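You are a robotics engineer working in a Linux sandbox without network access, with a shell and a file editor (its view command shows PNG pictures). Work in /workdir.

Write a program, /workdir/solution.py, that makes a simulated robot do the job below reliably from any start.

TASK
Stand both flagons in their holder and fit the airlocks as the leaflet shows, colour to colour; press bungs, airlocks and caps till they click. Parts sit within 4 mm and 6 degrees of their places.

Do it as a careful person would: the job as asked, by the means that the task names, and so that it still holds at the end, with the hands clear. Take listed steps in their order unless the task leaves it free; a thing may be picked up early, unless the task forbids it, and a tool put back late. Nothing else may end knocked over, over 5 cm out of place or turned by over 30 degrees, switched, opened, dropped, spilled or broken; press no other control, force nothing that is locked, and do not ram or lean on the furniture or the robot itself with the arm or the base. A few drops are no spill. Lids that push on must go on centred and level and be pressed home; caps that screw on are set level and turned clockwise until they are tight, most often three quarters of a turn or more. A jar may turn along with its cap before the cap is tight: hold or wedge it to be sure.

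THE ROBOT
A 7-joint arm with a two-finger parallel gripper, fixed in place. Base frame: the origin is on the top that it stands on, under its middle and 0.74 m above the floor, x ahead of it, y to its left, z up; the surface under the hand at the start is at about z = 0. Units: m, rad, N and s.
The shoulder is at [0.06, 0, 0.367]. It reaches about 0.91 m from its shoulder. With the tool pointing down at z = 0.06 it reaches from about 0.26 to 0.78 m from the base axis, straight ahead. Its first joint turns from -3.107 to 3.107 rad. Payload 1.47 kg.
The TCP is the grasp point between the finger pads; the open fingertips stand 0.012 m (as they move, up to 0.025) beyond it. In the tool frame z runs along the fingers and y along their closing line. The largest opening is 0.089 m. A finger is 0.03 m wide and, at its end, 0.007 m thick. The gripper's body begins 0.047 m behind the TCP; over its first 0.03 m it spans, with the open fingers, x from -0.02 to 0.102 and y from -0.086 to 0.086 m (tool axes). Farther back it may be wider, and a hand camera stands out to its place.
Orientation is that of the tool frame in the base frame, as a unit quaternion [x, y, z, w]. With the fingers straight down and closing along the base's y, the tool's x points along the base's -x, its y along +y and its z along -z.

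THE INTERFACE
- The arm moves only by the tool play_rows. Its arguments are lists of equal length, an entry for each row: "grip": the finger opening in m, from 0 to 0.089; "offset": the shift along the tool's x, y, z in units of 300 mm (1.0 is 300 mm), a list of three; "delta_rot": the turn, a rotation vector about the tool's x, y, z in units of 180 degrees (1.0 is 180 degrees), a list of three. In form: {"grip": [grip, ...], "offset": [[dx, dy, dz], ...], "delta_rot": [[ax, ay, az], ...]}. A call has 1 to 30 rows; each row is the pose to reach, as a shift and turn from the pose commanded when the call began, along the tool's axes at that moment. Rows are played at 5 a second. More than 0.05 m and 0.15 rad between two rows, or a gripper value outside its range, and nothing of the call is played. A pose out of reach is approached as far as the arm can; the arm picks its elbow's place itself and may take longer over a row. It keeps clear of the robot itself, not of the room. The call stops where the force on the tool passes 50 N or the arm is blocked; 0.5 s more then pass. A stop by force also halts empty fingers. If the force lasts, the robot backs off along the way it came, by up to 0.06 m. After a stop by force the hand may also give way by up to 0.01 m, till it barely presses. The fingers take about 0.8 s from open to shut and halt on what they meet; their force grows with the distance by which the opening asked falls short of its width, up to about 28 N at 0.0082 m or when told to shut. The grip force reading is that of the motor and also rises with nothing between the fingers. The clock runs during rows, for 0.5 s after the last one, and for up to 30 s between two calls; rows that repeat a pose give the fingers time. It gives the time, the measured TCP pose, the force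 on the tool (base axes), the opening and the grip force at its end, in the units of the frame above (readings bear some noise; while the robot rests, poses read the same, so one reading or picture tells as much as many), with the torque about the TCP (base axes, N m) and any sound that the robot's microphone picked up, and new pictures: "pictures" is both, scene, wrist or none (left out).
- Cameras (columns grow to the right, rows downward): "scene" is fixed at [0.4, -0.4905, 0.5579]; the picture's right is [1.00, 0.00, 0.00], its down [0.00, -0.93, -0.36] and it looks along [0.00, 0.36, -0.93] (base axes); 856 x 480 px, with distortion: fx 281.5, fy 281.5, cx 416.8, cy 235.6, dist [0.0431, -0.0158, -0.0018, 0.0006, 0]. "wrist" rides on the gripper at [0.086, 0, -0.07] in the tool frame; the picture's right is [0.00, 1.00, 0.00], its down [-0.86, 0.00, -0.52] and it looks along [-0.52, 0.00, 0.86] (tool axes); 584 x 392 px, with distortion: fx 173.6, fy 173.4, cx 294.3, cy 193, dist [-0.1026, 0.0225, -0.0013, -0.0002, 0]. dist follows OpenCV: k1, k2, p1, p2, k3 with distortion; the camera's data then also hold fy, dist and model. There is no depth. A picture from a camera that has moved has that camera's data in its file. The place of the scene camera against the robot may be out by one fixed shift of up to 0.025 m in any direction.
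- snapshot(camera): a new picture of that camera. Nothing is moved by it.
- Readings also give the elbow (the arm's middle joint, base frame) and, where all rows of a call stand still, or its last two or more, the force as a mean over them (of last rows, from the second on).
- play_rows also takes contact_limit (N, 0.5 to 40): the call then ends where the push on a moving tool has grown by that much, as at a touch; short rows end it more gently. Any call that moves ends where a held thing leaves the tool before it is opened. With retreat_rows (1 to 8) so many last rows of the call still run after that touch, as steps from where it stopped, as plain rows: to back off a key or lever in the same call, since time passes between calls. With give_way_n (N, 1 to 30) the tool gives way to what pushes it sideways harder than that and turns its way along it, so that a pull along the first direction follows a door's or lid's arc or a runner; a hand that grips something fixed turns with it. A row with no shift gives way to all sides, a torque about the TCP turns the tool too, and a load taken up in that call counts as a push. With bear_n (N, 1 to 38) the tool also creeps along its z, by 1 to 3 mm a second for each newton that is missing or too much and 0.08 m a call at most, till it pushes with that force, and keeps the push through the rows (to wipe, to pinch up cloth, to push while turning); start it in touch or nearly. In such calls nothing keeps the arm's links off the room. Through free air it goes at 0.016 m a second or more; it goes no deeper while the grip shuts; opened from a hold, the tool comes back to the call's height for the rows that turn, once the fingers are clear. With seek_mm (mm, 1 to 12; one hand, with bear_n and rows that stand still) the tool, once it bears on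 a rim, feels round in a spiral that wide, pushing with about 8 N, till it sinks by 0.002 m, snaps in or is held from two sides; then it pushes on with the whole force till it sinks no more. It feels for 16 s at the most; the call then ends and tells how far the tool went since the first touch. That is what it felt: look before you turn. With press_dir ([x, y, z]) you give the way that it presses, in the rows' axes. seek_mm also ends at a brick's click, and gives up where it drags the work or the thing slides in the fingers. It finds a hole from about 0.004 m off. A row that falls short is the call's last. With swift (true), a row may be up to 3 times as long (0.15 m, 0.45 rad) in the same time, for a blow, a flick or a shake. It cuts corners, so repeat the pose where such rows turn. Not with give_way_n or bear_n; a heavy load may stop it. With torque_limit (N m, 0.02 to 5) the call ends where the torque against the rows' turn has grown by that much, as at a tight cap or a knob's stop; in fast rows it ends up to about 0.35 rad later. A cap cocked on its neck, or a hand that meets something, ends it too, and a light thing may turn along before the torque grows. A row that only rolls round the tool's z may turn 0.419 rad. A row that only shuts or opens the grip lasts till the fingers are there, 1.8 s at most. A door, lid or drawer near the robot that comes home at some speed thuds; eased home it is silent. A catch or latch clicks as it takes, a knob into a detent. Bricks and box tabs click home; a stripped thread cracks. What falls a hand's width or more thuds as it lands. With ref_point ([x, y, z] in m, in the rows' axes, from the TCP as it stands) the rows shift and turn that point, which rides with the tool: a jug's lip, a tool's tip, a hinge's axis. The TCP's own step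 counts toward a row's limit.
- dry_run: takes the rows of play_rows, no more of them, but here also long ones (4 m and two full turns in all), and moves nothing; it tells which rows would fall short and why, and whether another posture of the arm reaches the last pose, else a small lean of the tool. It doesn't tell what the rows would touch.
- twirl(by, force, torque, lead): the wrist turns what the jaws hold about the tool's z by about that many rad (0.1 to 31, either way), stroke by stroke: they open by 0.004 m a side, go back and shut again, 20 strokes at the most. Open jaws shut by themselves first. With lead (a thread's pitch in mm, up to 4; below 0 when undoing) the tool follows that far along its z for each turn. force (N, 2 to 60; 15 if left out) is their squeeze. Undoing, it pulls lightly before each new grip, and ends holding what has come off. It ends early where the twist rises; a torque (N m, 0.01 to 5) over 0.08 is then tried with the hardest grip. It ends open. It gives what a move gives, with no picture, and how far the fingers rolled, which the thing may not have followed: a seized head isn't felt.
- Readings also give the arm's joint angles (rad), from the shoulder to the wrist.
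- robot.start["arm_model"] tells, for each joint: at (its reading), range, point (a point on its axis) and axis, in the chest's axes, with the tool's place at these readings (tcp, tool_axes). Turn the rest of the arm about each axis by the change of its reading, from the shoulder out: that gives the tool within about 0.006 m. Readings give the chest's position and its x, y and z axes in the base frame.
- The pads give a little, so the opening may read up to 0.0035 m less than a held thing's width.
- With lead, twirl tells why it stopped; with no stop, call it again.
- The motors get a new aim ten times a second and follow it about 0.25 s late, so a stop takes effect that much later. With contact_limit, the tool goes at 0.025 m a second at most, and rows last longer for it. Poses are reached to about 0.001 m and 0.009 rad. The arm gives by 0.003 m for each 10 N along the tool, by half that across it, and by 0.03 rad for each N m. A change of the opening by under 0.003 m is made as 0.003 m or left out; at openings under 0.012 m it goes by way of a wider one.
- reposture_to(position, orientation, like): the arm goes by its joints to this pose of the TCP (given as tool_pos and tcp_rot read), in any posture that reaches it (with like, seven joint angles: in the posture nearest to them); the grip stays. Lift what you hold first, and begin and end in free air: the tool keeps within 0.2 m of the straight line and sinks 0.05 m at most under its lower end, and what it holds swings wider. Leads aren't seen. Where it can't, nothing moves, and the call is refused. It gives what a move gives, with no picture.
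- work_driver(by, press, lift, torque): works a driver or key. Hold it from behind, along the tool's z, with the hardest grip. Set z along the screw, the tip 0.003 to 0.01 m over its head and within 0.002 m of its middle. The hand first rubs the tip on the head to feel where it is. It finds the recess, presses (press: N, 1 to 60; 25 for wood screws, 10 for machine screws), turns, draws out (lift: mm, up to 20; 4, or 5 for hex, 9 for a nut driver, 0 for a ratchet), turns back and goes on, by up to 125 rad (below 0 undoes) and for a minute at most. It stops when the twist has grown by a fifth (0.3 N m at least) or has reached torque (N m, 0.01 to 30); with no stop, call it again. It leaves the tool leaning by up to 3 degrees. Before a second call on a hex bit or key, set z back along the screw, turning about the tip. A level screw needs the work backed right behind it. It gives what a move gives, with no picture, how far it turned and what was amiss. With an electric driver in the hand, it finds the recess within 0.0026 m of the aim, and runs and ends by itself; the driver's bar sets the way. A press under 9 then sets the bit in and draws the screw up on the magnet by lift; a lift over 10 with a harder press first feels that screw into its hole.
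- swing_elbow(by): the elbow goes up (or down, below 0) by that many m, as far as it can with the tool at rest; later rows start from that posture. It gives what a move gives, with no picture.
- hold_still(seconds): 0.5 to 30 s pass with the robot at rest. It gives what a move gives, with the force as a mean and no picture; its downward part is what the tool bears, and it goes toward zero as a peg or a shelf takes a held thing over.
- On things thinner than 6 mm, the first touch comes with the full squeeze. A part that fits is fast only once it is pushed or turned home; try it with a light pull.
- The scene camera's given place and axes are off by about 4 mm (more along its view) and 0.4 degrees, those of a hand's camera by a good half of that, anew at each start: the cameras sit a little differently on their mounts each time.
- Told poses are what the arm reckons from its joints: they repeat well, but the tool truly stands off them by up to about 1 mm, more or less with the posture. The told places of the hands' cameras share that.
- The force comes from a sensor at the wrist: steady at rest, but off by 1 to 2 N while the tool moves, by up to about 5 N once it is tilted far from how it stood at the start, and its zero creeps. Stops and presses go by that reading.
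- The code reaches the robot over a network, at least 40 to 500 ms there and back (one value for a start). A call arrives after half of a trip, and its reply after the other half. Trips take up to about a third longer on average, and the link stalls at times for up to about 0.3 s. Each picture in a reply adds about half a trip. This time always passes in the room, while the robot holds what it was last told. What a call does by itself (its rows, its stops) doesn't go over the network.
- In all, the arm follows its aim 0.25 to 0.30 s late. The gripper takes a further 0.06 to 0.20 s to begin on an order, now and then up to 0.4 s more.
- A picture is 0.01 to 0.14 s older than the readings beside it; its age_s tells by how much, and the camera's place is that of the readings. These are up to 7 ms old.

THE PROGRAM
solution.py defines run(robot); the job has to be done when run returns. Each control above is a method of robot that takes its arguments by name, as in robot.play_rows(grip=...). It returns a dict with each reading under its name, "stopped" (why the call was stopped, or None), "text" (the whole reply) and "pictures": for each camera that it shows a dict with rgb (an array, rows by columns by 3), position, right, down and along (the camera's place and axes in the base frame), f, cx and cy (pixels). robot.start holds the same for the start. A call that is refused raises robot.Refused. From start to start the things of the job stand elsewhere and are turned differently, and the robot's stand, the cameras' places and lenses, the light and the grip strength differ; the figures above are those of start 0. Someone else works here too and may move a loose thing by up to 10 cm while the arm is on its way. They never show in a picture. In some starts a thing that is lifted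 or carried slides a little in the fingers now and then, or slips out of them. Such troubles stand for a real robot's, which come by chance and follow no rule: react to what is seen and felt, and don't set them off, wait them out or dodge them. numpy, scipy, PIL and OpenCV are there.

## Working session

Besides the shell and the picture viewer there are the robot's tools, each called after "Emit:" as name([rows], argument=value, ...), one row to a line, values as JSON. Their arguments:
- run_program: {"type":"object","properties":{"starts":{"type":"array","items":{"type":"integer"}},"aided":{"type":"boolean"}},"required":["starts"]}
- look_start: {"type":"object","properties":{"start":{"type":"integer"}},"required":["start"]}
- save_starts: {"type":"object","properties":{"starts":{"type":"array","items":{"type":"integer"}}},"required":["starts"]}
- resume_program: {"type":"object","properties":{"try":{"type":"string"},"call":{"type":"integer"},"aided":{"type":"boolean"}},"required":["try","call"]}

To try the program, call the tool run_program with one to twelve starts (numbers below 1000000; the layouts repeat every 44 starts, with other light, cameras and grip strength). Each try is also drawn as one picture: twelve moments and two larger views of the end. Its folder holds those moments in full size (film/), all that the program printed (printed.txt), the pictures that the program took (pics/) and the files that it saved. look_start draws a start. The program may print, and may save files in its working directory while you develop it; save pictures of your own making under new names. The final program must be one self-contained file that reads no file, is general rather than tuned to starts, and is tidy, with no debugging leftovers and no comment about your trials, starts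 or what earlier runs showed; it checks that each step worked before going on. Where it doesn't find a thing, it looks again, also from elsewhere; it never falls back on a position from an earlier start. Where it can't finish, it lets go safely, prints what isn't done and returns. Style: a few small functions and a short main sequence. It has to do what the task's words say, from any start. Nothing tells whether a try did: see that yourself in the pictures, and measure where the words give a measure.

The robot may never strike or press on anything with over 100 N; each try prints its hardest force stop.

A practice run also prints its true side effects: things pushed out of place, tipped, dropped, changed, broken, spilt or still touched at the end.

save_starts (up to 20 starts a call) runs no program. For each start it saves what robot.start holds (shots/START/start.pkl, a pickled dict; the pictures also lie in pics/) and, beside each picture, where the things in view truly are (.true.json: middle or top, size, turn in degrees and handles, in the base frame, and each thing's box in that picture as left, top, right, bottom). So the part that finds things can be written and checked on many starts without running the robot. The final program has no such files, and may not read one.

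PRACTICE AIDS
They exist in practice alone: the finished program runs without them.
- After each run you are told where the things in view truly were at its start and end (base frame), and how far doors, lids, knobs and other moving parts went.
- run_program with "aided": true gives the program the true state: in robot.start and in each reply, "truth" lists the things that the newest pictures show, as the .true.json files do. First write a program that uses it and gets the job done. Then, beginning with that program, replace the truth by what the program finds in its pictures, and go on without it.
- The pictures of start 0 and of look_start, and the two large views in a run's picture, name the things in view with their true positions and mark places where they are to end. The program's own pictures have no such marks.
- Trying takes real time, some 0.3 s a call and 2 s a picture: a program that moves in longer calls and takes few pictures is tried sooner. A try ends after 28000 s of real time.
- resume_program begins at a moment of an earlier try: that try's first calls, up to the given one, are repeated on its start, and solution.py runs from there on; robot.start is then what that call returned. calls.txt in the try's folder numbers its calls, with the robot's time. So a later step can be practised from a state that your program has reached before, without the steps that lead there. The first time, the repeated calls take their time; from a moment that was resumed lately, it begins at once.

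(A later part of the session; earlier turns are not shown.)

View /workdir/runs/044_start112904/film.png

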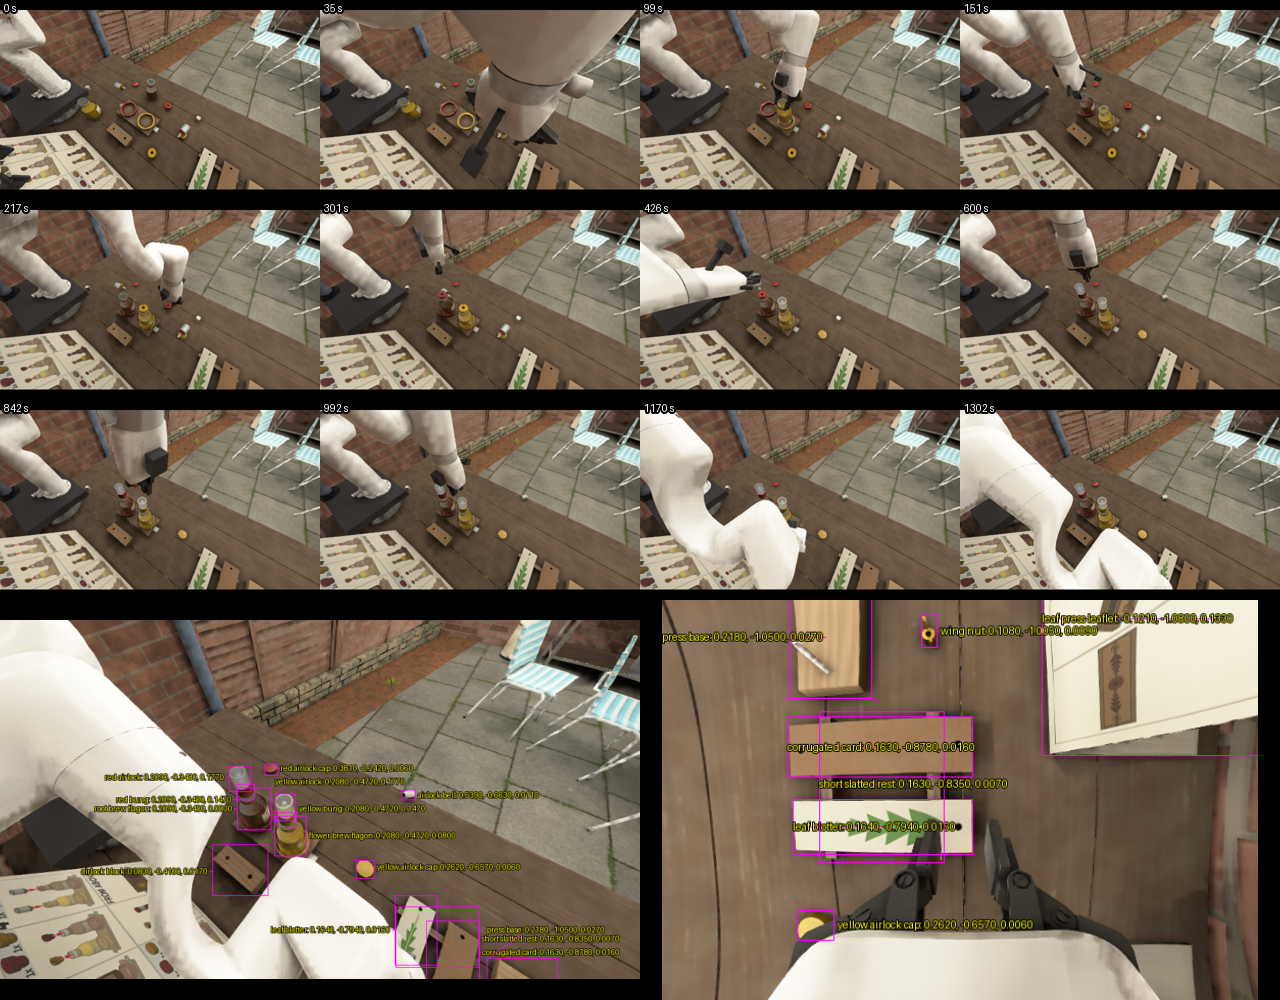

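View /workdir/runs/044_start955808/film.png

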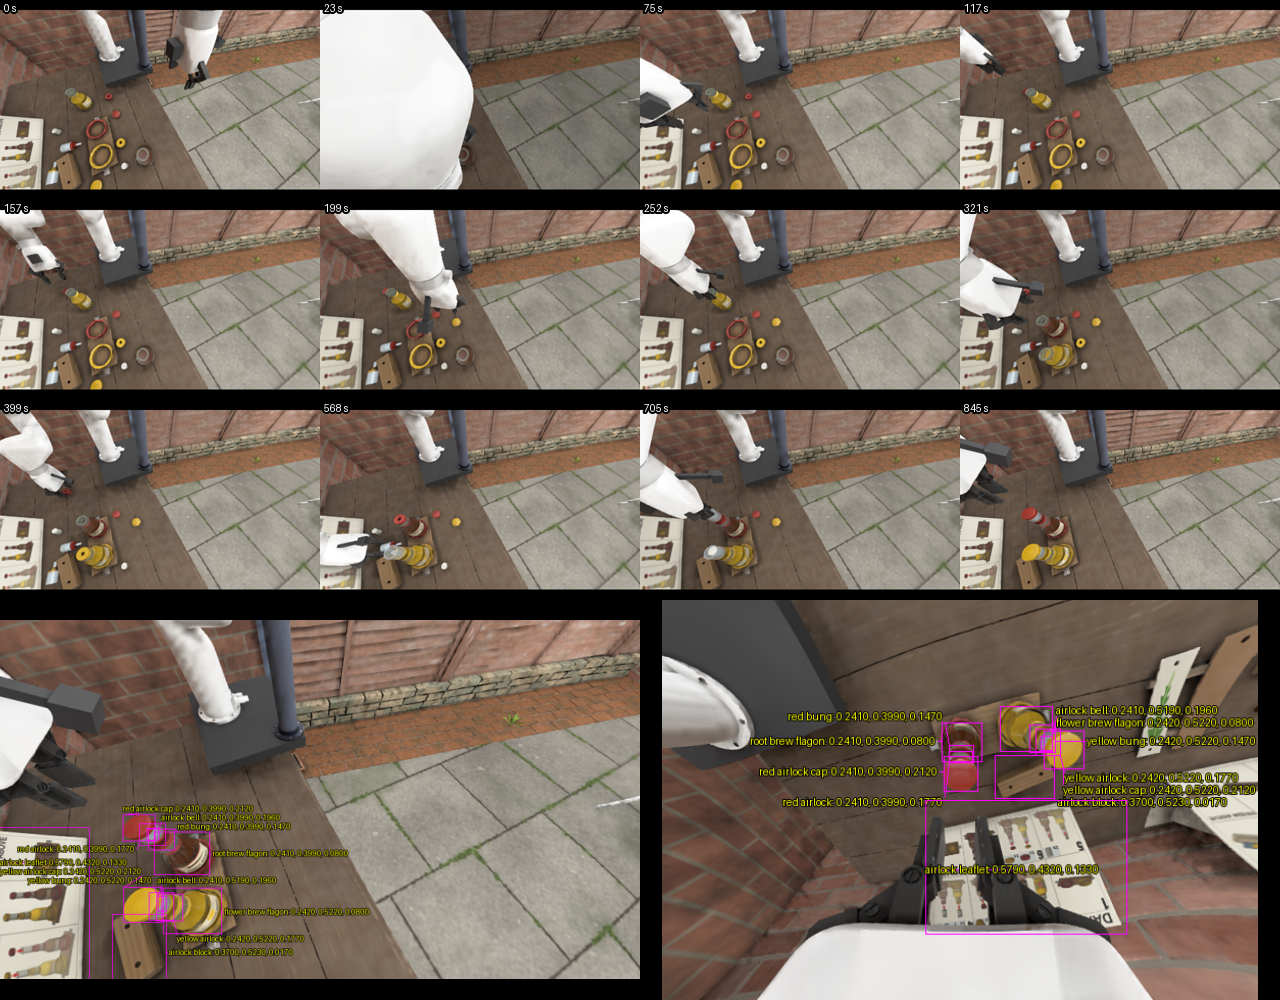

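```bash
cd /workdir; wc -l src/*.py; cat src/f_find.py src/z_main.py
```

```text
   184 src/a_shapes.py
   204 src/b_vision.py
   111 src/c_fit.py
   106 src/d_arm.py
    67 src/dev.py
   163 src/e_cell.py
    45 src/exp1.py
    18 src/exp2.py
    13 src/exp3.py
     2 src/exp4.py
    17 src/exp9.py
   244 src/f_find.py
   313 src/g_hand.py
    89 src/z_main.py
  1576 total
# ---------------------------------------------------------------- finding things

LEANING = turn([-0.45, 0, 0])
EVERYWHERE = (-0.7, 0.55), (-0.36, 0.4), 0.006


def leaflet_box(foot, rotation, half_width):
    return Box(foot + rotation @ LEANING @ (0, 0.05, 0.1), rotation @ LEANING, (half_width, 0.05, 0.205))


def ring_pair(view):
    """The yellow and the red ring, if the picture shows them at the right distance from each other."""
    spots = lattice((-0.4, -0.8, 0), (0.9, 0.8, 0), 0.005)
    found = [candidates([view], Part("ring", colour), spots, [(UP, BOARD)]) for colour in COLOURS]
    pairs = [(min(likeness([view], ring) for ring in pair), pair) for pair in product(*found)
             if abs(np.linalg.norm(pair[0].foot - pair[1].foot) - RING_SPACING) < 0.012]
    score, pair = max(pairs, key=lambda entry: entry[0], default=(0, None))
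    return pair if score > 0.62 else None


def find_holder(cell):
    """Rise clear of everything and find the holder: if need be from higher, turned round, or by the fixed camera."""
    arm, fixed = cell.arm, cell.arm.robot.start["pictures"]["scene"]
    for height, twist in ((0.38, 0), (0.48, 0), (0.56, 1.5), (0.56, 1.5)):
        arm.shift(UP * max(height - arm.position[2], 0), 0.04, turn(UP * twist * np.sign(arm.joints[6])))
        if pair := ring_pair(cell.look()) or height > 0.4 and ring_pair(View(fixed, table_hue(fixed), np.zeros(6))):
            return cell.set_holder(*pair)
    raise Trouble("the holder is not in sight")


def look_round(cell, sights):
    """Pictures from as many of these sights (target, distance, side) as the arm can get to."""
    views = []
    for sight in sights:
        with suppress(Trouble):
            views.append(cell.look_at(*sight))
    if len(views) < 2:
        raise Trouble("the arm cannot look round")
    return views


def overview(cell):
    along, back = cell.frame.T[:2]
    return look_round(cell, [(cell.centre + along * shift, distance, side) for shift, distance, side in (
        (0.22, 0.4, back), (0.22, 0.36, -back), (0, 0.3, -back), (-0.22, 0.36, -back),
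        (0, 0.36, -along), (-0.22, 0.4, back), (0, 0.3, back), (0, 0.36, along))])


def balance(cell, views):
    """Take the table's colour from the stretch round the holder, and judge the pictures by that."""
    readings = [view.read("hue", cell.spots((-0.3, 0.3), (-0.15, 0.18), 0.01)) for view in views]
    cell.table = np.median(np.vstack([values[seen] for values, seen in readings]), 0)
    for view in views:
        view.maps = material_maps(view.rgb, cell.table)


def calibrate(cell, views):
    """Find how the camera sits on its mount, and just where the rings are."""
    rings = list(cell.rings.values())
    for ring in rings:
        polish(views, ring, STANDING)
    if align(views, rings, STANDING, calibrate=True) < 0.3:
        raise Trouble("the rings do not show clearly")
    cell.set_holder(*rings)


def find_leaflets(cell, views):
    """Put the leaflets that are seen in the place of the wide margin kept from them so far."""
    def border(margin):
        return np.vstack([lattice((-0.2, 0, margin), (0.2, 0, margin), 0.04),
                          lattice((margin - 0.21, 0, 0.02), (0.21 - margin, 0, 0.14), 1)]) @ LEANING.T

    spots = cell.spots((-0.85, 0.5), (0.12, 0.34), 0.005)
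    spots = spots[showing(views, "white", spots + 0.008 * UP) - showing(views, "white", spots - 0.012 * UP) > 0.4]
    angles = np.arctan2(cell.frame[1, 0], cell.frame[0, 0]) + np.linspace(-0.24, 0.24, 17)
    for name in ("leaflet", "next leaflet"):
        score, foot, rotation = best_pose(views, [("white", True, border(0.007)), ("white", False, border(-0.007))],
                                          spots, angles)
        if score > 0.7:
            cell.furniture[name] = leaflet_box(foot, rotation, 0.215)
            spots = spots[np.linalg.norm(spots - foot, axis=1) > 0.42]


def find_clutter(cell, views):
    """Note the wooden block, and whatever else lies pale on the table and is no part."""
    spots = cell.spots((-0.6, 0.5), (-0.3, 0.25), 0.005)
    views = [view.without([part.hoops() for part in cell.done]) for view in views]
    holes = np.array([[-0.038, 0, 0], [0.038, 0, 0]])
    top = lattice((-0.058, -0.016, 0), (0.058, 0.016, 0), 0.04)
    tops = spots[cell.furniture["board"].distance(spots) > 0.01] + 0.034 * UP
    tops = tops[showing(views, "wood", tops) > 0.35]
    score, middle, rotation = best_pose(views, [("dark", True, holes), ("wood", True, top),
                                                ("wood", False, top * (1.4, 2.2, 1))], tops, np.arange(0, np.pi, 0.04))
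    if score > 0.6:
        cell.furniture["block"] = Box(middle * (1, 1, 0), rotation, (0.066, 0.023, 0.034))
    pale = spots[showing(views, "bright", spots + 0.012 * UP) > 0.5] + 0.012 * UP
    for part in cell.others(None):
        pale = pale[part.distance(pale) > 0.018]
    cell.furniture["clutter"] = Clutter(pale)


def stances(kind):
    """Groups of ways in which such a part may rest, each as axis and floor. The usual ones come first."""
    lying = [(axis, floor) for axis in around(16) for floor in (0, 0.014, 0.03)]
    if kind == "airlock":
        return [lying + [(UP, 0.013)], [(UP, 0), (-UP, 0), (-UP, BOARD)]]
    on_end = [[(axis, floor) for floor in (0, BOARD, 0.034)] for axis in (UP, -UP)]
    slopes = {"bung": [0.46], "cap": [2.5]}.get(kind, [])
    askew = [(unit(side + UP * slope), 0) for side in around(12) for slope in slopes]
    return [[(UP, 0)], lying, *on_end] + [askew] * bool(askew)


def locate(cell, part, views, spots, thorough=False, enough=1):
    """Set the part's pose to the best one that the pictures show over these spots, and tell if there is one."""
    others, best, spots = cell.others(part), enough, spots[np.linalg.norm(spots, axis=1) < REACH]
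    solids = [*cell.rings.values(), *(thing for name, thing in cell.furniture.items() if "leaflet" in name)]
    views = [view.without([other.hoops() for other in others]) for view in views]

    def possible(hearts, floor=0):
        """Clear of the rings and leaflets, and, for a small part, off the table only by the holder and the block."""
        borne = floor == 0 or part.kind == "airlock" or np.linalg.norm(hearts - cell.centre, axis=-1) < 0.19
        return borne & np.all([solid.distance(hearts) > 0.002 for solid in solids], 0)

    def vacant(guess):
        return possible(guess.heart) and all(np.linalg.norm(other.heart - guess.heart) > 0.02
                                             and other.distance(guess.heart) > 0.004 for other in others)

    for rank, group in enumerate(stances(part.kind)):
        for count, guess in enumerate(filter(vacant, candidates(views, part, spots, group, 10, possible))):
            if count > 2 and best > 1:
                break
            score = refine(views, guess) * (0.9 if rank else 1)
            if score > best and vacant(guess) and all(other.distance(guess.hoops()).min() > -0.006 for other in others):
                best, part.foot = score, guess.foot
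                part.axis = guess.axis if abs(guess.axis[2]) < 0.995 else UP * np.sign(guess.axis[2])
        if best > 1 and not thorough:
            break
    return best > enough


def take_stock(cell, views):
    """Find the loose parts that aren't where they were, the big ones first."""
    loose = sorted(set(cell.parts) - set(cell.done), key=lambda part: (-len(BANDS[part.kind]), part.kind, part.colour))
    for part in loose:
        if part.foot is not None and likeness(views, part) < 0.6:
            part.foot = None
    for part in loose:
        if part.foot is None:
            locate(cell, part, views, cell.spots(*EVERYWHERE), thorough=cell.setbacks > 0)


def survey(cell):
    find_holder(cell)
    views = overview(cell)
    balance(cell, views)
    calibrate(cell, views)
    find_leaflets(cell, views)
    take_stock(cell, views)
    find_clutter(cell, views)


def shows_seated(cell, part, views):
    """Tell if the pictures show the part on its seat, and note just where."""
    seen = replace(cell.seat(part), kind="neck" if part.kind == "flagon" else part.kind)
    if part.kind == "bell":
        view = steepest(views, seen)
        cup_rim = np.median(lightness(view, seen, 0.034, 0.0155))
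        shows = np.percentile(lightness(view, seen, seen.length, (0.0035, 0.0065)), 20) > cup_rim - 0.03
    else:
        shows = align(views, [seen], STANDING) > 0.25
    part.foot, part.axis = seen.foot, UP
    return shows and cell.seated(part)


def find_on_stack(cell, part):
    """Look whether the part sits on its stack, if only askew."""
    seat = cell.seat(part)
    views = look_round(cell, [(seat.heart, 0.17 + seat.length, side) for side in around(3)])
    if part.kind in ("flagon", "bell") and shows_seated(cell, part, views):
        return True
    guesses = [replace(seat, foot=seat.at(rise)) for rise in (0, 0.006, 0.012)]
    scores = [refine(views, guess, FREE, roam=False) for guess in guesses]
    part.foot, part.axis = guesses[np.argmax(scores)].foot, guesses[np.argmax(scores)].axis
    return shows_seated(cell, part, views) if cell.seated(part) else max(scores) > 1


def examine(cell, part, views):
    """Settle from close by how a small part rests and which end is which. Tells if it shows there at all."""
    if part.kind in ("flagon", "airlock"):
        return True
    spots = part.heart + lattice((-0.03, -0.03, 0), (0.03, 0.03, 0), 0.003)
    sides = unit(part.axis * (1, 1, 0)) * [[1], [-1]] if part.lies else around(3)
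    try:
        close = look_round(cell, [(part.heart, 0.14 + part.length, side, 0.6) for side in sides])
    except Trouble:
        return True
    found = locate(cell, part, views + close, spots, thorough=True)
    if part.kind in ("bell", "cap") and hollowness(close, part) > hollowness(close, part.reversed()):
        part.foot, part.axis = part.top, -part.axis
    return found


def find_near(cell, part, place):
    """Look for the part round this place, and tell if it is there."""
    part.foot = None
    views = look_round(cell, [(place * (1, 1, 0), 0.3, side) for side in around(3)])
    spots = place + lattice((-0.18, -0.18, 0), (0.18, 0.18, 0), 0.005)
    if not (locate(cell, part, views, spots, thorough=True) and examine(cell, part, views)):
        part.foot = None
    return part.foot is not None


def follow_lead(cell, part, views):
    """Go and look at whatever faintly resembles the part and has not been looked at lately."""
    spots = cell.spots(*EVERYWHERE)
    for place in cell.leads[-3:]:
        spots = spots[np.linalg.norm(spots - place, axis=1) > 0.08]
    if locate(cell, part, views, spots, thorough=True, enough=0.4):
        cell.leads.append(part.heart)
        find_near(cell, part, part.heart)


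def search(cell, part):
    """Look for the part on its stack or round where it was last, and else all over the table.

    The whole table is also looked over after many setbacks, and where a flagon fell and may have scattered things."""
    last, due = None if part.foot is None else part.heart, part is cell.parts[len(cell.done)]
    if due and (last is None or np.linalg.norm(last - cell.seat(part).heart) < 0.1) and find_on_stack(cell, part):
        return
    part.foot = None
    found = last is not None and cell.setbacks not in (3, 6) and find_near(cell, part, last)
    if found and not (part.kind == "flagon" and part.lies):
        return
    views = overview(cell)
    take_stock(cell, views)
    if part.foot is None:
        follow_lead(cell, part, views)
    else:
        examine(cell, part, views)
    if part.foot is None:
        raise Trouble(f"the {part} is not in sight")
    find_clutter(cell, views)


# ---------------------------------------------------------------- the job

def set_aside(cell, part):
    """Move the part, or first a neighbour that hems it in, to a bare stretch of table."""
    near = [other for other in cell.others(part) if other not in cell.done and other.distance(part.heart) < 0.12]
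    near.sort(key=lambda other: other.distance(part.heart))
    own = free_places(cell, part, part.heart)
    for count, mover in enumerate([part, *near]):
        if any(choose_grip(cell, part, goals, near[:count]) for goals in own):
            for goals in free_places(cell, mover, mover.heart):
                if choose_grip(cell, mover, goals):
                    pick(cell, mover, goals)
                    put_down(cell)
                    return search(cell, mover)
    nudge(cell, part)
    search(cell, part)


def make_room(cell, part):
    """Move the part aside if it is in the flagons' way, or could not be taken once they stand."""
    towers = [replace(ring, kind="tower") for ring in cell.rings.values()]
    if part.foot is None:
        search(cell, part)
    for _ in range(3):
        if (np.linalg.norm(part.heart - cell.centre) > 0.25
                or choose_grip(cell, part, [cell.seat(part)], cell.parts[:cell.parts.index(part)], towers)):
            return
        set_aside(cell, part)


def fetch(cell, part):
    """Take the part in a grip that lets it be fitted, moving it or its neighbours first if need be."""
    if part.foot is None:
        search(cell, part)
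    for _ in range(3):
        if choose_grip(cell, part, [cell.seat(part)]):
            break
        set_aside(cell, part)
    pick(cell, part, [cell.seat(part)])


def fit(cell, part):
    cell.target = part
    if not cell.seated(part):
        fetch(cell, part)
        insert(cell, part)
    if part.kind in ("bung", "airlock", "cap") and not cell.arm.clicked:
        press(cell, part)
    inspect(cell, part)
    cell.done.append(part)


def let_go(cell):
    """Empty the hand gently, and draw it up."""
    arm = cell.arm
    arm.shift(away(arm.rotation) * 0.05, 0.01)
    if cell.held and arm.gap > EMPTY:
        put_down(cell)
    elif cell.held:
        release(cell)


def persist(cell, step, *parts):
    """Carry out the step. After a setback, let go, find the part in question, and try again."""
    for cell.setbacks in range(8):
        try:
            if cell.setbacks:
                let_go(cell)
                if cell.target not in [None, *cell.done]:
                    search(cell, cell.target)
            return step(cell, *parts)
        except (Trouble, cell.arm.robot.Refused) as trouble:
            print(f"Setback: {trouble}.")
    raise Trouble("too many setbacks")


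def run(robot):
    cell = Cell(robot)
    try:
        persist(cell, survey)
        for part in cell.parts[2:]:
            persist(cell, make_room, part)
        for part in cell.parts:
            persist(cell, fit, part)
        print("Both flagons stand in the holder with their airlocks fitted.")
    except Trouble as trouble:
        print(f"Stopped after {trouble}. Not done:", ", ".join(map(str, cell.parts[len(cell.done):])))
    with suppress(Trouble, robot.Refused):
        let_go(cell)
```

```bash
cd /workdir; cat src/g_hand.py
```

```text
# ---------------------------------------------------------------- taking and putting

# Where the pads may sit on each part: from height, to height, and the width there. The spare holds only move it.
HOLDS = {"flagon": [(0.108, 0.135, 0.040)], "bung": [(0.016, 0.027, 0.037)], "cap": [(0.002, 0.011, 0.041)],
         "airlock": [(0.040, 0.074, 0.034), (0.054, 0.074, 0.034)], "bell": [(0.024, 0.032, 0.022)]}
SPARE_HOLDS = {"bell": [(0.006, 0.026, 0.022)], "airlock": [(-0.004, 0.031, 0.014), (0.025, 0.074, 0.034)]}
BELLY = 0.035, 0.085, 0.072
HOVER = 0.09


@dataclass
class Grip:
    """A way to hold a part: where, how far the hand leans off its axis, which way round, and how wide it opens."""
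    low: float
    width: float
    lean: float
    inset: float
    flip: int
    play: float
    manner: str = "from the top"

    def poses(self, part, sides):
        """Tool positions and rotations for a hand that comes from each of these sides."""
        sides = unit(sides - np.outer(sides @ part.axis, part.axis))
        if self.manner == "by both ends":
            middle = part.at(self.low) + np.cross(part.axis, sides) * self.inset
            return (middle + sides * (fingertip(self.width) - 0.006),
                    tool_frames(-sides, np.tile(self.flip * part.axis, (len(sides), 1))))
        if self.manner == "from the foot":
            part = part.reversed()
        pointing = -part.axis * np.cos(self.lean) - sides * np.sin(self.lean)
        edge = sides * np.cos(self.lean) - part.axis * np.sin(self.lean)
        tips = part.at(self.low) - sides * self.inset - edge * 0.015
        return tips - pointing * fingertip(self.width), tool_frames(pointing, self.flip * np.cross(part.axis, sides))

    def load(self, part, side):
        """The part in the tool frame, once it is held."""
        position, rotation = (item[0] for item in self.poses(part, side[None]))
        return part.moved(-position @ rotation, rotation.T)


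def grip_leans(part, goal):
    """How far the hand may lean off the part's axis in order to bring it to the goal, the best angles first."""
    if part.stands:
        return np.radians((52, 45, 60, 75, 90) if goal.lies else (0, 15, 30, 45, 60, 75))
    if not part.lies:
        return np.radians((128, 135, 120) * goal.lies)
    if goal.lies:
        return np.radians((90, 75, 105, 60, 120, 45, 135))
    return np.radians((60, 75, 90) if part.kind == "flagon" else (60, 45, 75, 90))


def grips(part, goal):
    """The grips that suit both the part's pose and its goal, each with a cost."""
    holds = HOLDS[part.kind] + SPARE_HOLDS.get(part.kind, []) * goal.lies
    if part.kind == "flagon" and part.lies:
        holds = [BELLY]
    if part.kind == "airlock" and part.lies and goal.lies:
        for flip, inset in product((1, -1), (0, 0.006, -0.006)):
            grip = Grip(part.length / 2, part.length, 0, inset, flip, WIDE - part.length, "by both ends")
            yield 5 + 2 * bool(inset), grip
    for (rank, (low, high, width)), (order, lean) in product(enumerate(holds), enumerate(grip_leans(part, goal))):
        if low < 0 and not (part.lies and order == 0):
            continue
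        manner = "from the foot" if lean > 1.6 else "from the top"
        if lean > 1.6:
            low, high, lean = max(part.length - high, 0.002), part.length - low, np.pi - lean
        inset = 0.015 * (lean * 4 / np.pi - 1)
        if part.lies or goal.lies:
            inset = min(inset, width / 2 - 0.003 - 0.03 * np.cos(lean))
        if low + max(-inset, 0) * np.tan(lean) < high - 0.003:
            for flip, play in product((1, -1) if lean else (1,), (0.022, 0.010)):
                grip = Grip(low, width, lean, inset, flip, min(play, WIDE - width), manner)
                yield rank + order + 2 * (play < 0.02), grip


def placings(load, goal):
    """Tool positions and rotations that bring the load to the goal, from every side that suits the goal."""
    first = swing(load.axis, goal.axis + 1e-9)
    if goal.lies:
        rotations = np.stack([basis(goal.axis, UP).T @ basis(load.axis, -UP)])
    else:
        rotations = turn(np.outer(np.arange(24) * np.pi / 12, goal.axis)) @ first
    return goal.foot - rotations @ load.foot, rotations


def rate_placings(cell, load, goals, gaps, **options):
    return cell.rate(*joined(placings(load, goal) for goal in goals), gaps, **options)


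def choose_grip(cell, part, goals, gone=(), extra=()):
    """The best grip for taking the part to one of the goals, the sides it may come from, and postures over them."""
    rolls = np.array([0, 0.2, -0.2, 0.4, -0.4, 0.6, -0.6, 0.85, -0.85])
    sides = unit(UP + np.outer(rolls, np.cross(UP, part.axis))) if part.lies else around(48)
    best, least = None, np.inf
    for bias, grip in sorted(grips(part, goals[0]), key=lambda entry: entry[0]):
        if bias + 1 >= least:
            break
        gaps = [grip.width, grip.width + grip.play]
        joints, cost = cell.rate(*grip.poses(part, sides), gaps, (0, 0.03, HOVER), ignore=[part, *gone], extra=extra)
        cost += 5 * abs(rolls) if part.lies else 0
        if bias + cost.min() < least:
            placing = rate_placings(cell, grip.load(part, sides[0]), goals, gaps[:1], heights=(0, 0.05),
                                    ignore=[part, *gone, *cell.stack(part.colour)])[1]
            if (total := bias + cost.min() + placing.min()) < least:
                best, least = (grip, sides, joints, cost), total
    return best


def close_in(cell, part, grip, side):
    """Come down on the part in stages, checking each time where it is."""
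    arm, leeway = cell.arm, LYING if part.lies else STANDING
    for height in (0.035, 0):
        others = [other.hoops() for other in cell.others(part) if other.top[2] > part.heart[2] + 0.04]
        views, guesses = [cell.look().without(others)], [replace(part), replace(part)]
        scores = [refine(views, guess, leeway, roam) for guess, roam in zip(guesses, (False, True))]
        moves = np.linalg.norm([guess.heart - part.heart for guess in guesses], axis=1)
        seen, score, move = max(zip(guesses, scores, moves), key=lambda entry: entry[1] - 40 * entry[2])
        if move > (0.012 if score > 1 else 0.003 if score > 0.35 else -1):
            raise Trouble(f"the {part} is not where it was")
        part.foot, part.axis = seen.foot, seen.axis
        position, rotation = (item[0] for item in grip.poses(part, side[None]))
        way = position + away(rotation) * height - arm.position
        if arm.shift(way, 0.005, rotation @ arm.rotation.T, contact_limit=6):
            raise Trouble(f"the fingers met something by the {part}")


def pick(cell, part, goals):
    """Take the part in a grip that lets it be put at one of the goals."""
    arm, choice, cell.target = cell.arm, choose_grip(cell, part, goals), part
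    if not choice:
        raise Trouble(f"there is no room to take the {part}")
    grip, sides, joints, cost = choice
    arm.grip(grip.width + grip.play)
    side = sides[cell.travel(joints, cost)]
    close_in(cell, part, grip, side)
    arm.grip(0)
    if not -0.007 < arm.gap - grip.width < 0.003:
        arm.grip(grip.width + grip.play)
        raise Trouble(f"the fingers did not close on the {part}")
    cell.held, part.foot, arm.clicked = grip.load(part, side), None, False
    if stopped := arm.shift(away(arm.rotation) * 0.05, 0.01):
        raise Trouble(f"the {part} did not come up ({stopped})")


def load_pose(cell):
    return cell.held.moved(cell.arm.position, cell.arm.rotation)


def sight_mouth(cell, view):
    """Correct by sight the place of what the load goes into."""
    base = cell.base(cell.held)
    seen, views = replace(base), [view.without([load_pose(cell).hoops()])]
    if (cell.held.kind != "airlock" and align(views, [seen], STANDING) > 0.25
            and np.linalg.norm(seen.foot - base.foot) < 0.004):
        base.foot = seen.foot


def sight_load(cell, view):
    """Check by sight whether the part has slid down in the fingers."""
    arm, load = cell.arm, load_pose(cell)
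    guesses = [replace(load, foot=load.foot - UP * slide) for slide in (0, 0.005, 0.01)]
    shares = [align([view], [guess], (FIXED, FIXED, 0.005, FIXED, FIXED, FIXED)) for guess in guesses]
    if max(shares) > 0.25:
        seen = guesses[np.argmax(shares + np.array([0.08, 0, 0]))]
        cell.held = seen.moved(-arm.position @ arm.rotation, arm.rotation.T)


def bring(cell, foot, axis, **options):
    """Move the load's foot to this point, and turn it onto this axis."""
    arm, load = cell.arm, load_pose(cell)
    rotation = swing(load.axis, axis)
    return arm.shift(foot - rotation @ (load.foot - arm.position) - arm.position, 0.004, rotation, **options)


def release(cell):
    """Let go of the part where it is, and draw the hand up clear of it."""
    arm, part, load = cell.arm, cell.target, load_pose(cell)
    arm.grip(arm.gap + 0.004)
    arm.grip(arm.opening + 0.010)
    part.foot, part.axis, cell.held = load.foot, load.axis, None
    lowest = (arm.position + np.vstack(finger_blocks(arm.gap)) @ arm.rotation.T)[:, 2].min()
    arm.shift(UP * max(load.hoops()[:, 2].max() + 0.015 - lowest, 0.05), 0.01)


def awkwardness(cell, part, spots):
    """A cost for each spot, which is low on a bare stretch of table within easy reach."""
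    spots = spots * (1, 1, 0)
    room = np.min([thing.distance(spots + 0.015 * UP) for thing in cell.things(part)]
                  + [np.linalg.norm(spots - ring.foot, axis=1) - 0.08 for ring in cell.rings.values()], 0)
    return (10 * ramp(room, 0.11, 0) + 15 * ramp(abs(np.linalg.norm(spots, axis=1) - 0.48), 0.12, 0.39)
            + cell.setbacks * cell.luck.random(len(spots)))


def free_places(cell, part, near):
    """Groups of poses for the part on the handiest spot near this point: standing if it can, and lying."""
    spots = cell.spots((-0.4, 0.4), (-0.18, 0.16), 0.02)
    spot = spots[np.argmin(awkwardness(cell, part, spots) + 3 * np.linalg.norm(spots - near, axis=1))]
    return [[replace(part, foot=spot - axis * (1, 1, 0) * part.length / 2 + UP * resting(part.kind, axis), axis=axis)
             for axis in axes] for axes in [[UP]] * (part.kind != "airlock") + [around(12)]]


def put_down(cell):
    """Set the held part down on a bare stretch of table, turned so that it can be taken from there to its seat."""
    arm, part, choices = cell.arm, cell.target, []
    for goals in free_places(cell, part, arm.position):
        joints, cost = rate_placings(cell, cell.held, goals, [arm.gap + 0.014], heights=(0, 0.06))
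        if np.isfinite(cost).any():
            choices.append((joints, cost + [5 * goal.lies + 30 * (not choose_grip(cell, goal, [cell.seat(part)]))
                                            for goal in goals]))
    if not choices:
        raise Trouble(f"there is no room to put the {part} down")
    cell.travel(*joined(choices))
    arm.shift(-UP * 0.07, 0.002, contact_limit=3)
    release(cell)


def let_in(cell, part):
    """Lower the load into its mouth. Where it catches on the rim, lean on it lightly, then feel for the way in."""
    arm, inside = cell.arm, INSIDE[part.kind]
    depth = HOLDS["bell"][0][0] if part.kind == "bell" else MOUTH[part.kind] - SEAT[part.kind] + 0.001
    arm.shift(-UP * (depth + 0.004), 0.0005, contact_limit=3 if part.kind == "flagon" else 2)
    for feeling in () if part.kind == "bell" else ({}, {"seek_mm": 2}, {"seek_mm": 6}):
        if load_pose(cell).foot[2] > inside and arm.gap > EMPTY:
            arm.stay(10, bear_n=3, press_dir=(-UP @ arm.rotation).tolist(), **feeling)
    if load_pose(cell).foot[2] > inside:
        raise Trouble(f"the {part} did not go in")


def insert(cell, part):
    """Carry the held part over its mouth, line it up by sight, and let it in."""
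    arm, rise = cell.arm, MOUTH[part.kind] - SEAT[part.kind]
    cell.travel(*rate_placings(cell, cell.held, [cell.seat(part)], [arm.gap + 0.014], heights=(0, rise + 0.035),
                               ignore=cell.stack(part.colour)))
    view = cell.look()
    if arm.gap < EMPTY:
        raise Trouble(f"the {part} slipped out of the fingers")
    sight_load(cell, view)
    sight_mouth(cell, view)
    if bring(cell, cell.seat(part).at(rise + 0.004), UP, contact_limit=5):
        raise Trouble(f"the {part} met something on its way in")
    let_in(cell, part)
    release(cell)


def inspect(cell, part):
    if not shows_seated(cell, part, [cell.look()]):
        raise Trouble(f"the {part} does not sit in its place")


def poise(cell, point, gap, leans, way=0 * UP, **options):
    """Hover so that the fingertips can come down on the point and go on this way. Returns the TCP's offset from it."""
    touches = [Grip(0, gap, lean, -0.015 * (not lean), flip, 0) for lean, flip in product(leans, (1, -1))]
    positions, rotations = joined(touch.poses(Part("spot", "", point, UP), around(24)) for touch in touches)
    cost = 9 * (rotations[:, 2, 2] > -0.999)
    for share in (1, 0.5, 0) if way.any() else (0,):
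        joints, more = cell.rate(positions + share * way, rotations, [gap, cell.arm.gap], (0, 0.04), **options)
        cost = cost + more
    return positions[cell.travel(joints, cost)] - point


def ways_out(cell, part):
    """Short free ways along the table on which the part does not roll, the best ones first."""
    sides = around(32)[abs(around(32) @ part.axis) > 0.7] if part.lies else around(16)
    ways = np.vstack([sides * length for length in (0.03, 0.06, 0.1)])
    swept = part.hoops() + ways[:, None, None] * np.linspace(0.2, 1, 9)[:, None, None]
    ways = ways[np.min([thing.distance(swept).min((1, 2)) for thing in cell.things(part)], 0) > -0.004]
    cost = awkwardness(cell, part, part.heart + ways) - 10 * abs(unit(ways) @ part.axis)
    ways, goals = ways[cost.argsort()[:6]], free_places(cell, part, part.heart)[0]
    return sorted(ways, key=lambda way: not choose_grip(cell, replace(part, foot=part.foot + way), goals, [part]))


def nudge(cell, part):
    """Push a part that no grip suits into the open with the shut fingertips: from behind, or else by its top."""
    arm, hoops, cell.target = cell.arm, part.hoops(), part
    crown = np.r_[part.heart[:2], hoops[:, 2].max() - 0.002]
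    upper = hoops[hoops[:, 2] > crown[2] - 0.006] - crown
    arm.grip(0)
    for behind, way in product((1, 0), [] if part.kind == "flagon" and part.stands else ways_out(cell, part)):
        point = crown + behind * (unit(way) * ((upper @ unit(way)).min() - 0.018) - 0.006 * UP)
        way = way + behind * 0.008 * unit(way)
        with suppress(Trouble):
            aim = point + poise(cell, point, 0, (0, 0.4, 0.8), way, ignore=[part])
            arm.shift(aim - arm.position, 0.002, contact_limit=8)
            arm.shift(way, 0.004, contact_limit=12)
            part.foot = part.foot + (arm.position - aim) * (1, 1, 0)
            return arm.shift(UP * 0.05, 0.01)
    raise Trouble(f"there is no room to take the {part}")


def press(cell, part):
    """Push on the part's top with the fingertips till it clicks, holding the hand against the arm's outward give."""
    arm, gap = cell.arm, 0.022
    offset = poise(cell, cell.seat(part).top, gap, (0, 0.3), ignore=cell.stack(part.colour) + [part])
    inspect(cell, part)
    arm.grip(gap)
    aim = part.top + offset
    arm.shift(aim + UP * 0.006 - arm.position, 0.008, contact_limit=6)
    arm.stay(2)
    rest, asked = arm.force[2], np.zeros(3)
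    for _ in range(40):
        push = arm.force[2] - rest
        if arm.clicked or push > 46 or arm.position[2] < aim[2] - 0.005:
            break
        down = UP + 0.3 * unit(aim * (1, 1, 0)) * (push > 2)
        step = 0.7 * (aim - arm.position) * (1, 1, 0) - down * (0.0025 if push < 35 else 0.0015)
        asked = np.zeros(3) if arm.shift(step, 0.001) else asked + step
    arm.shift(-asked, 0.002)
    arm.shift(UP * 0.04, 0.01)
    if not arm.clicked:
        raise Trouble(f"the {part} did not click")
```

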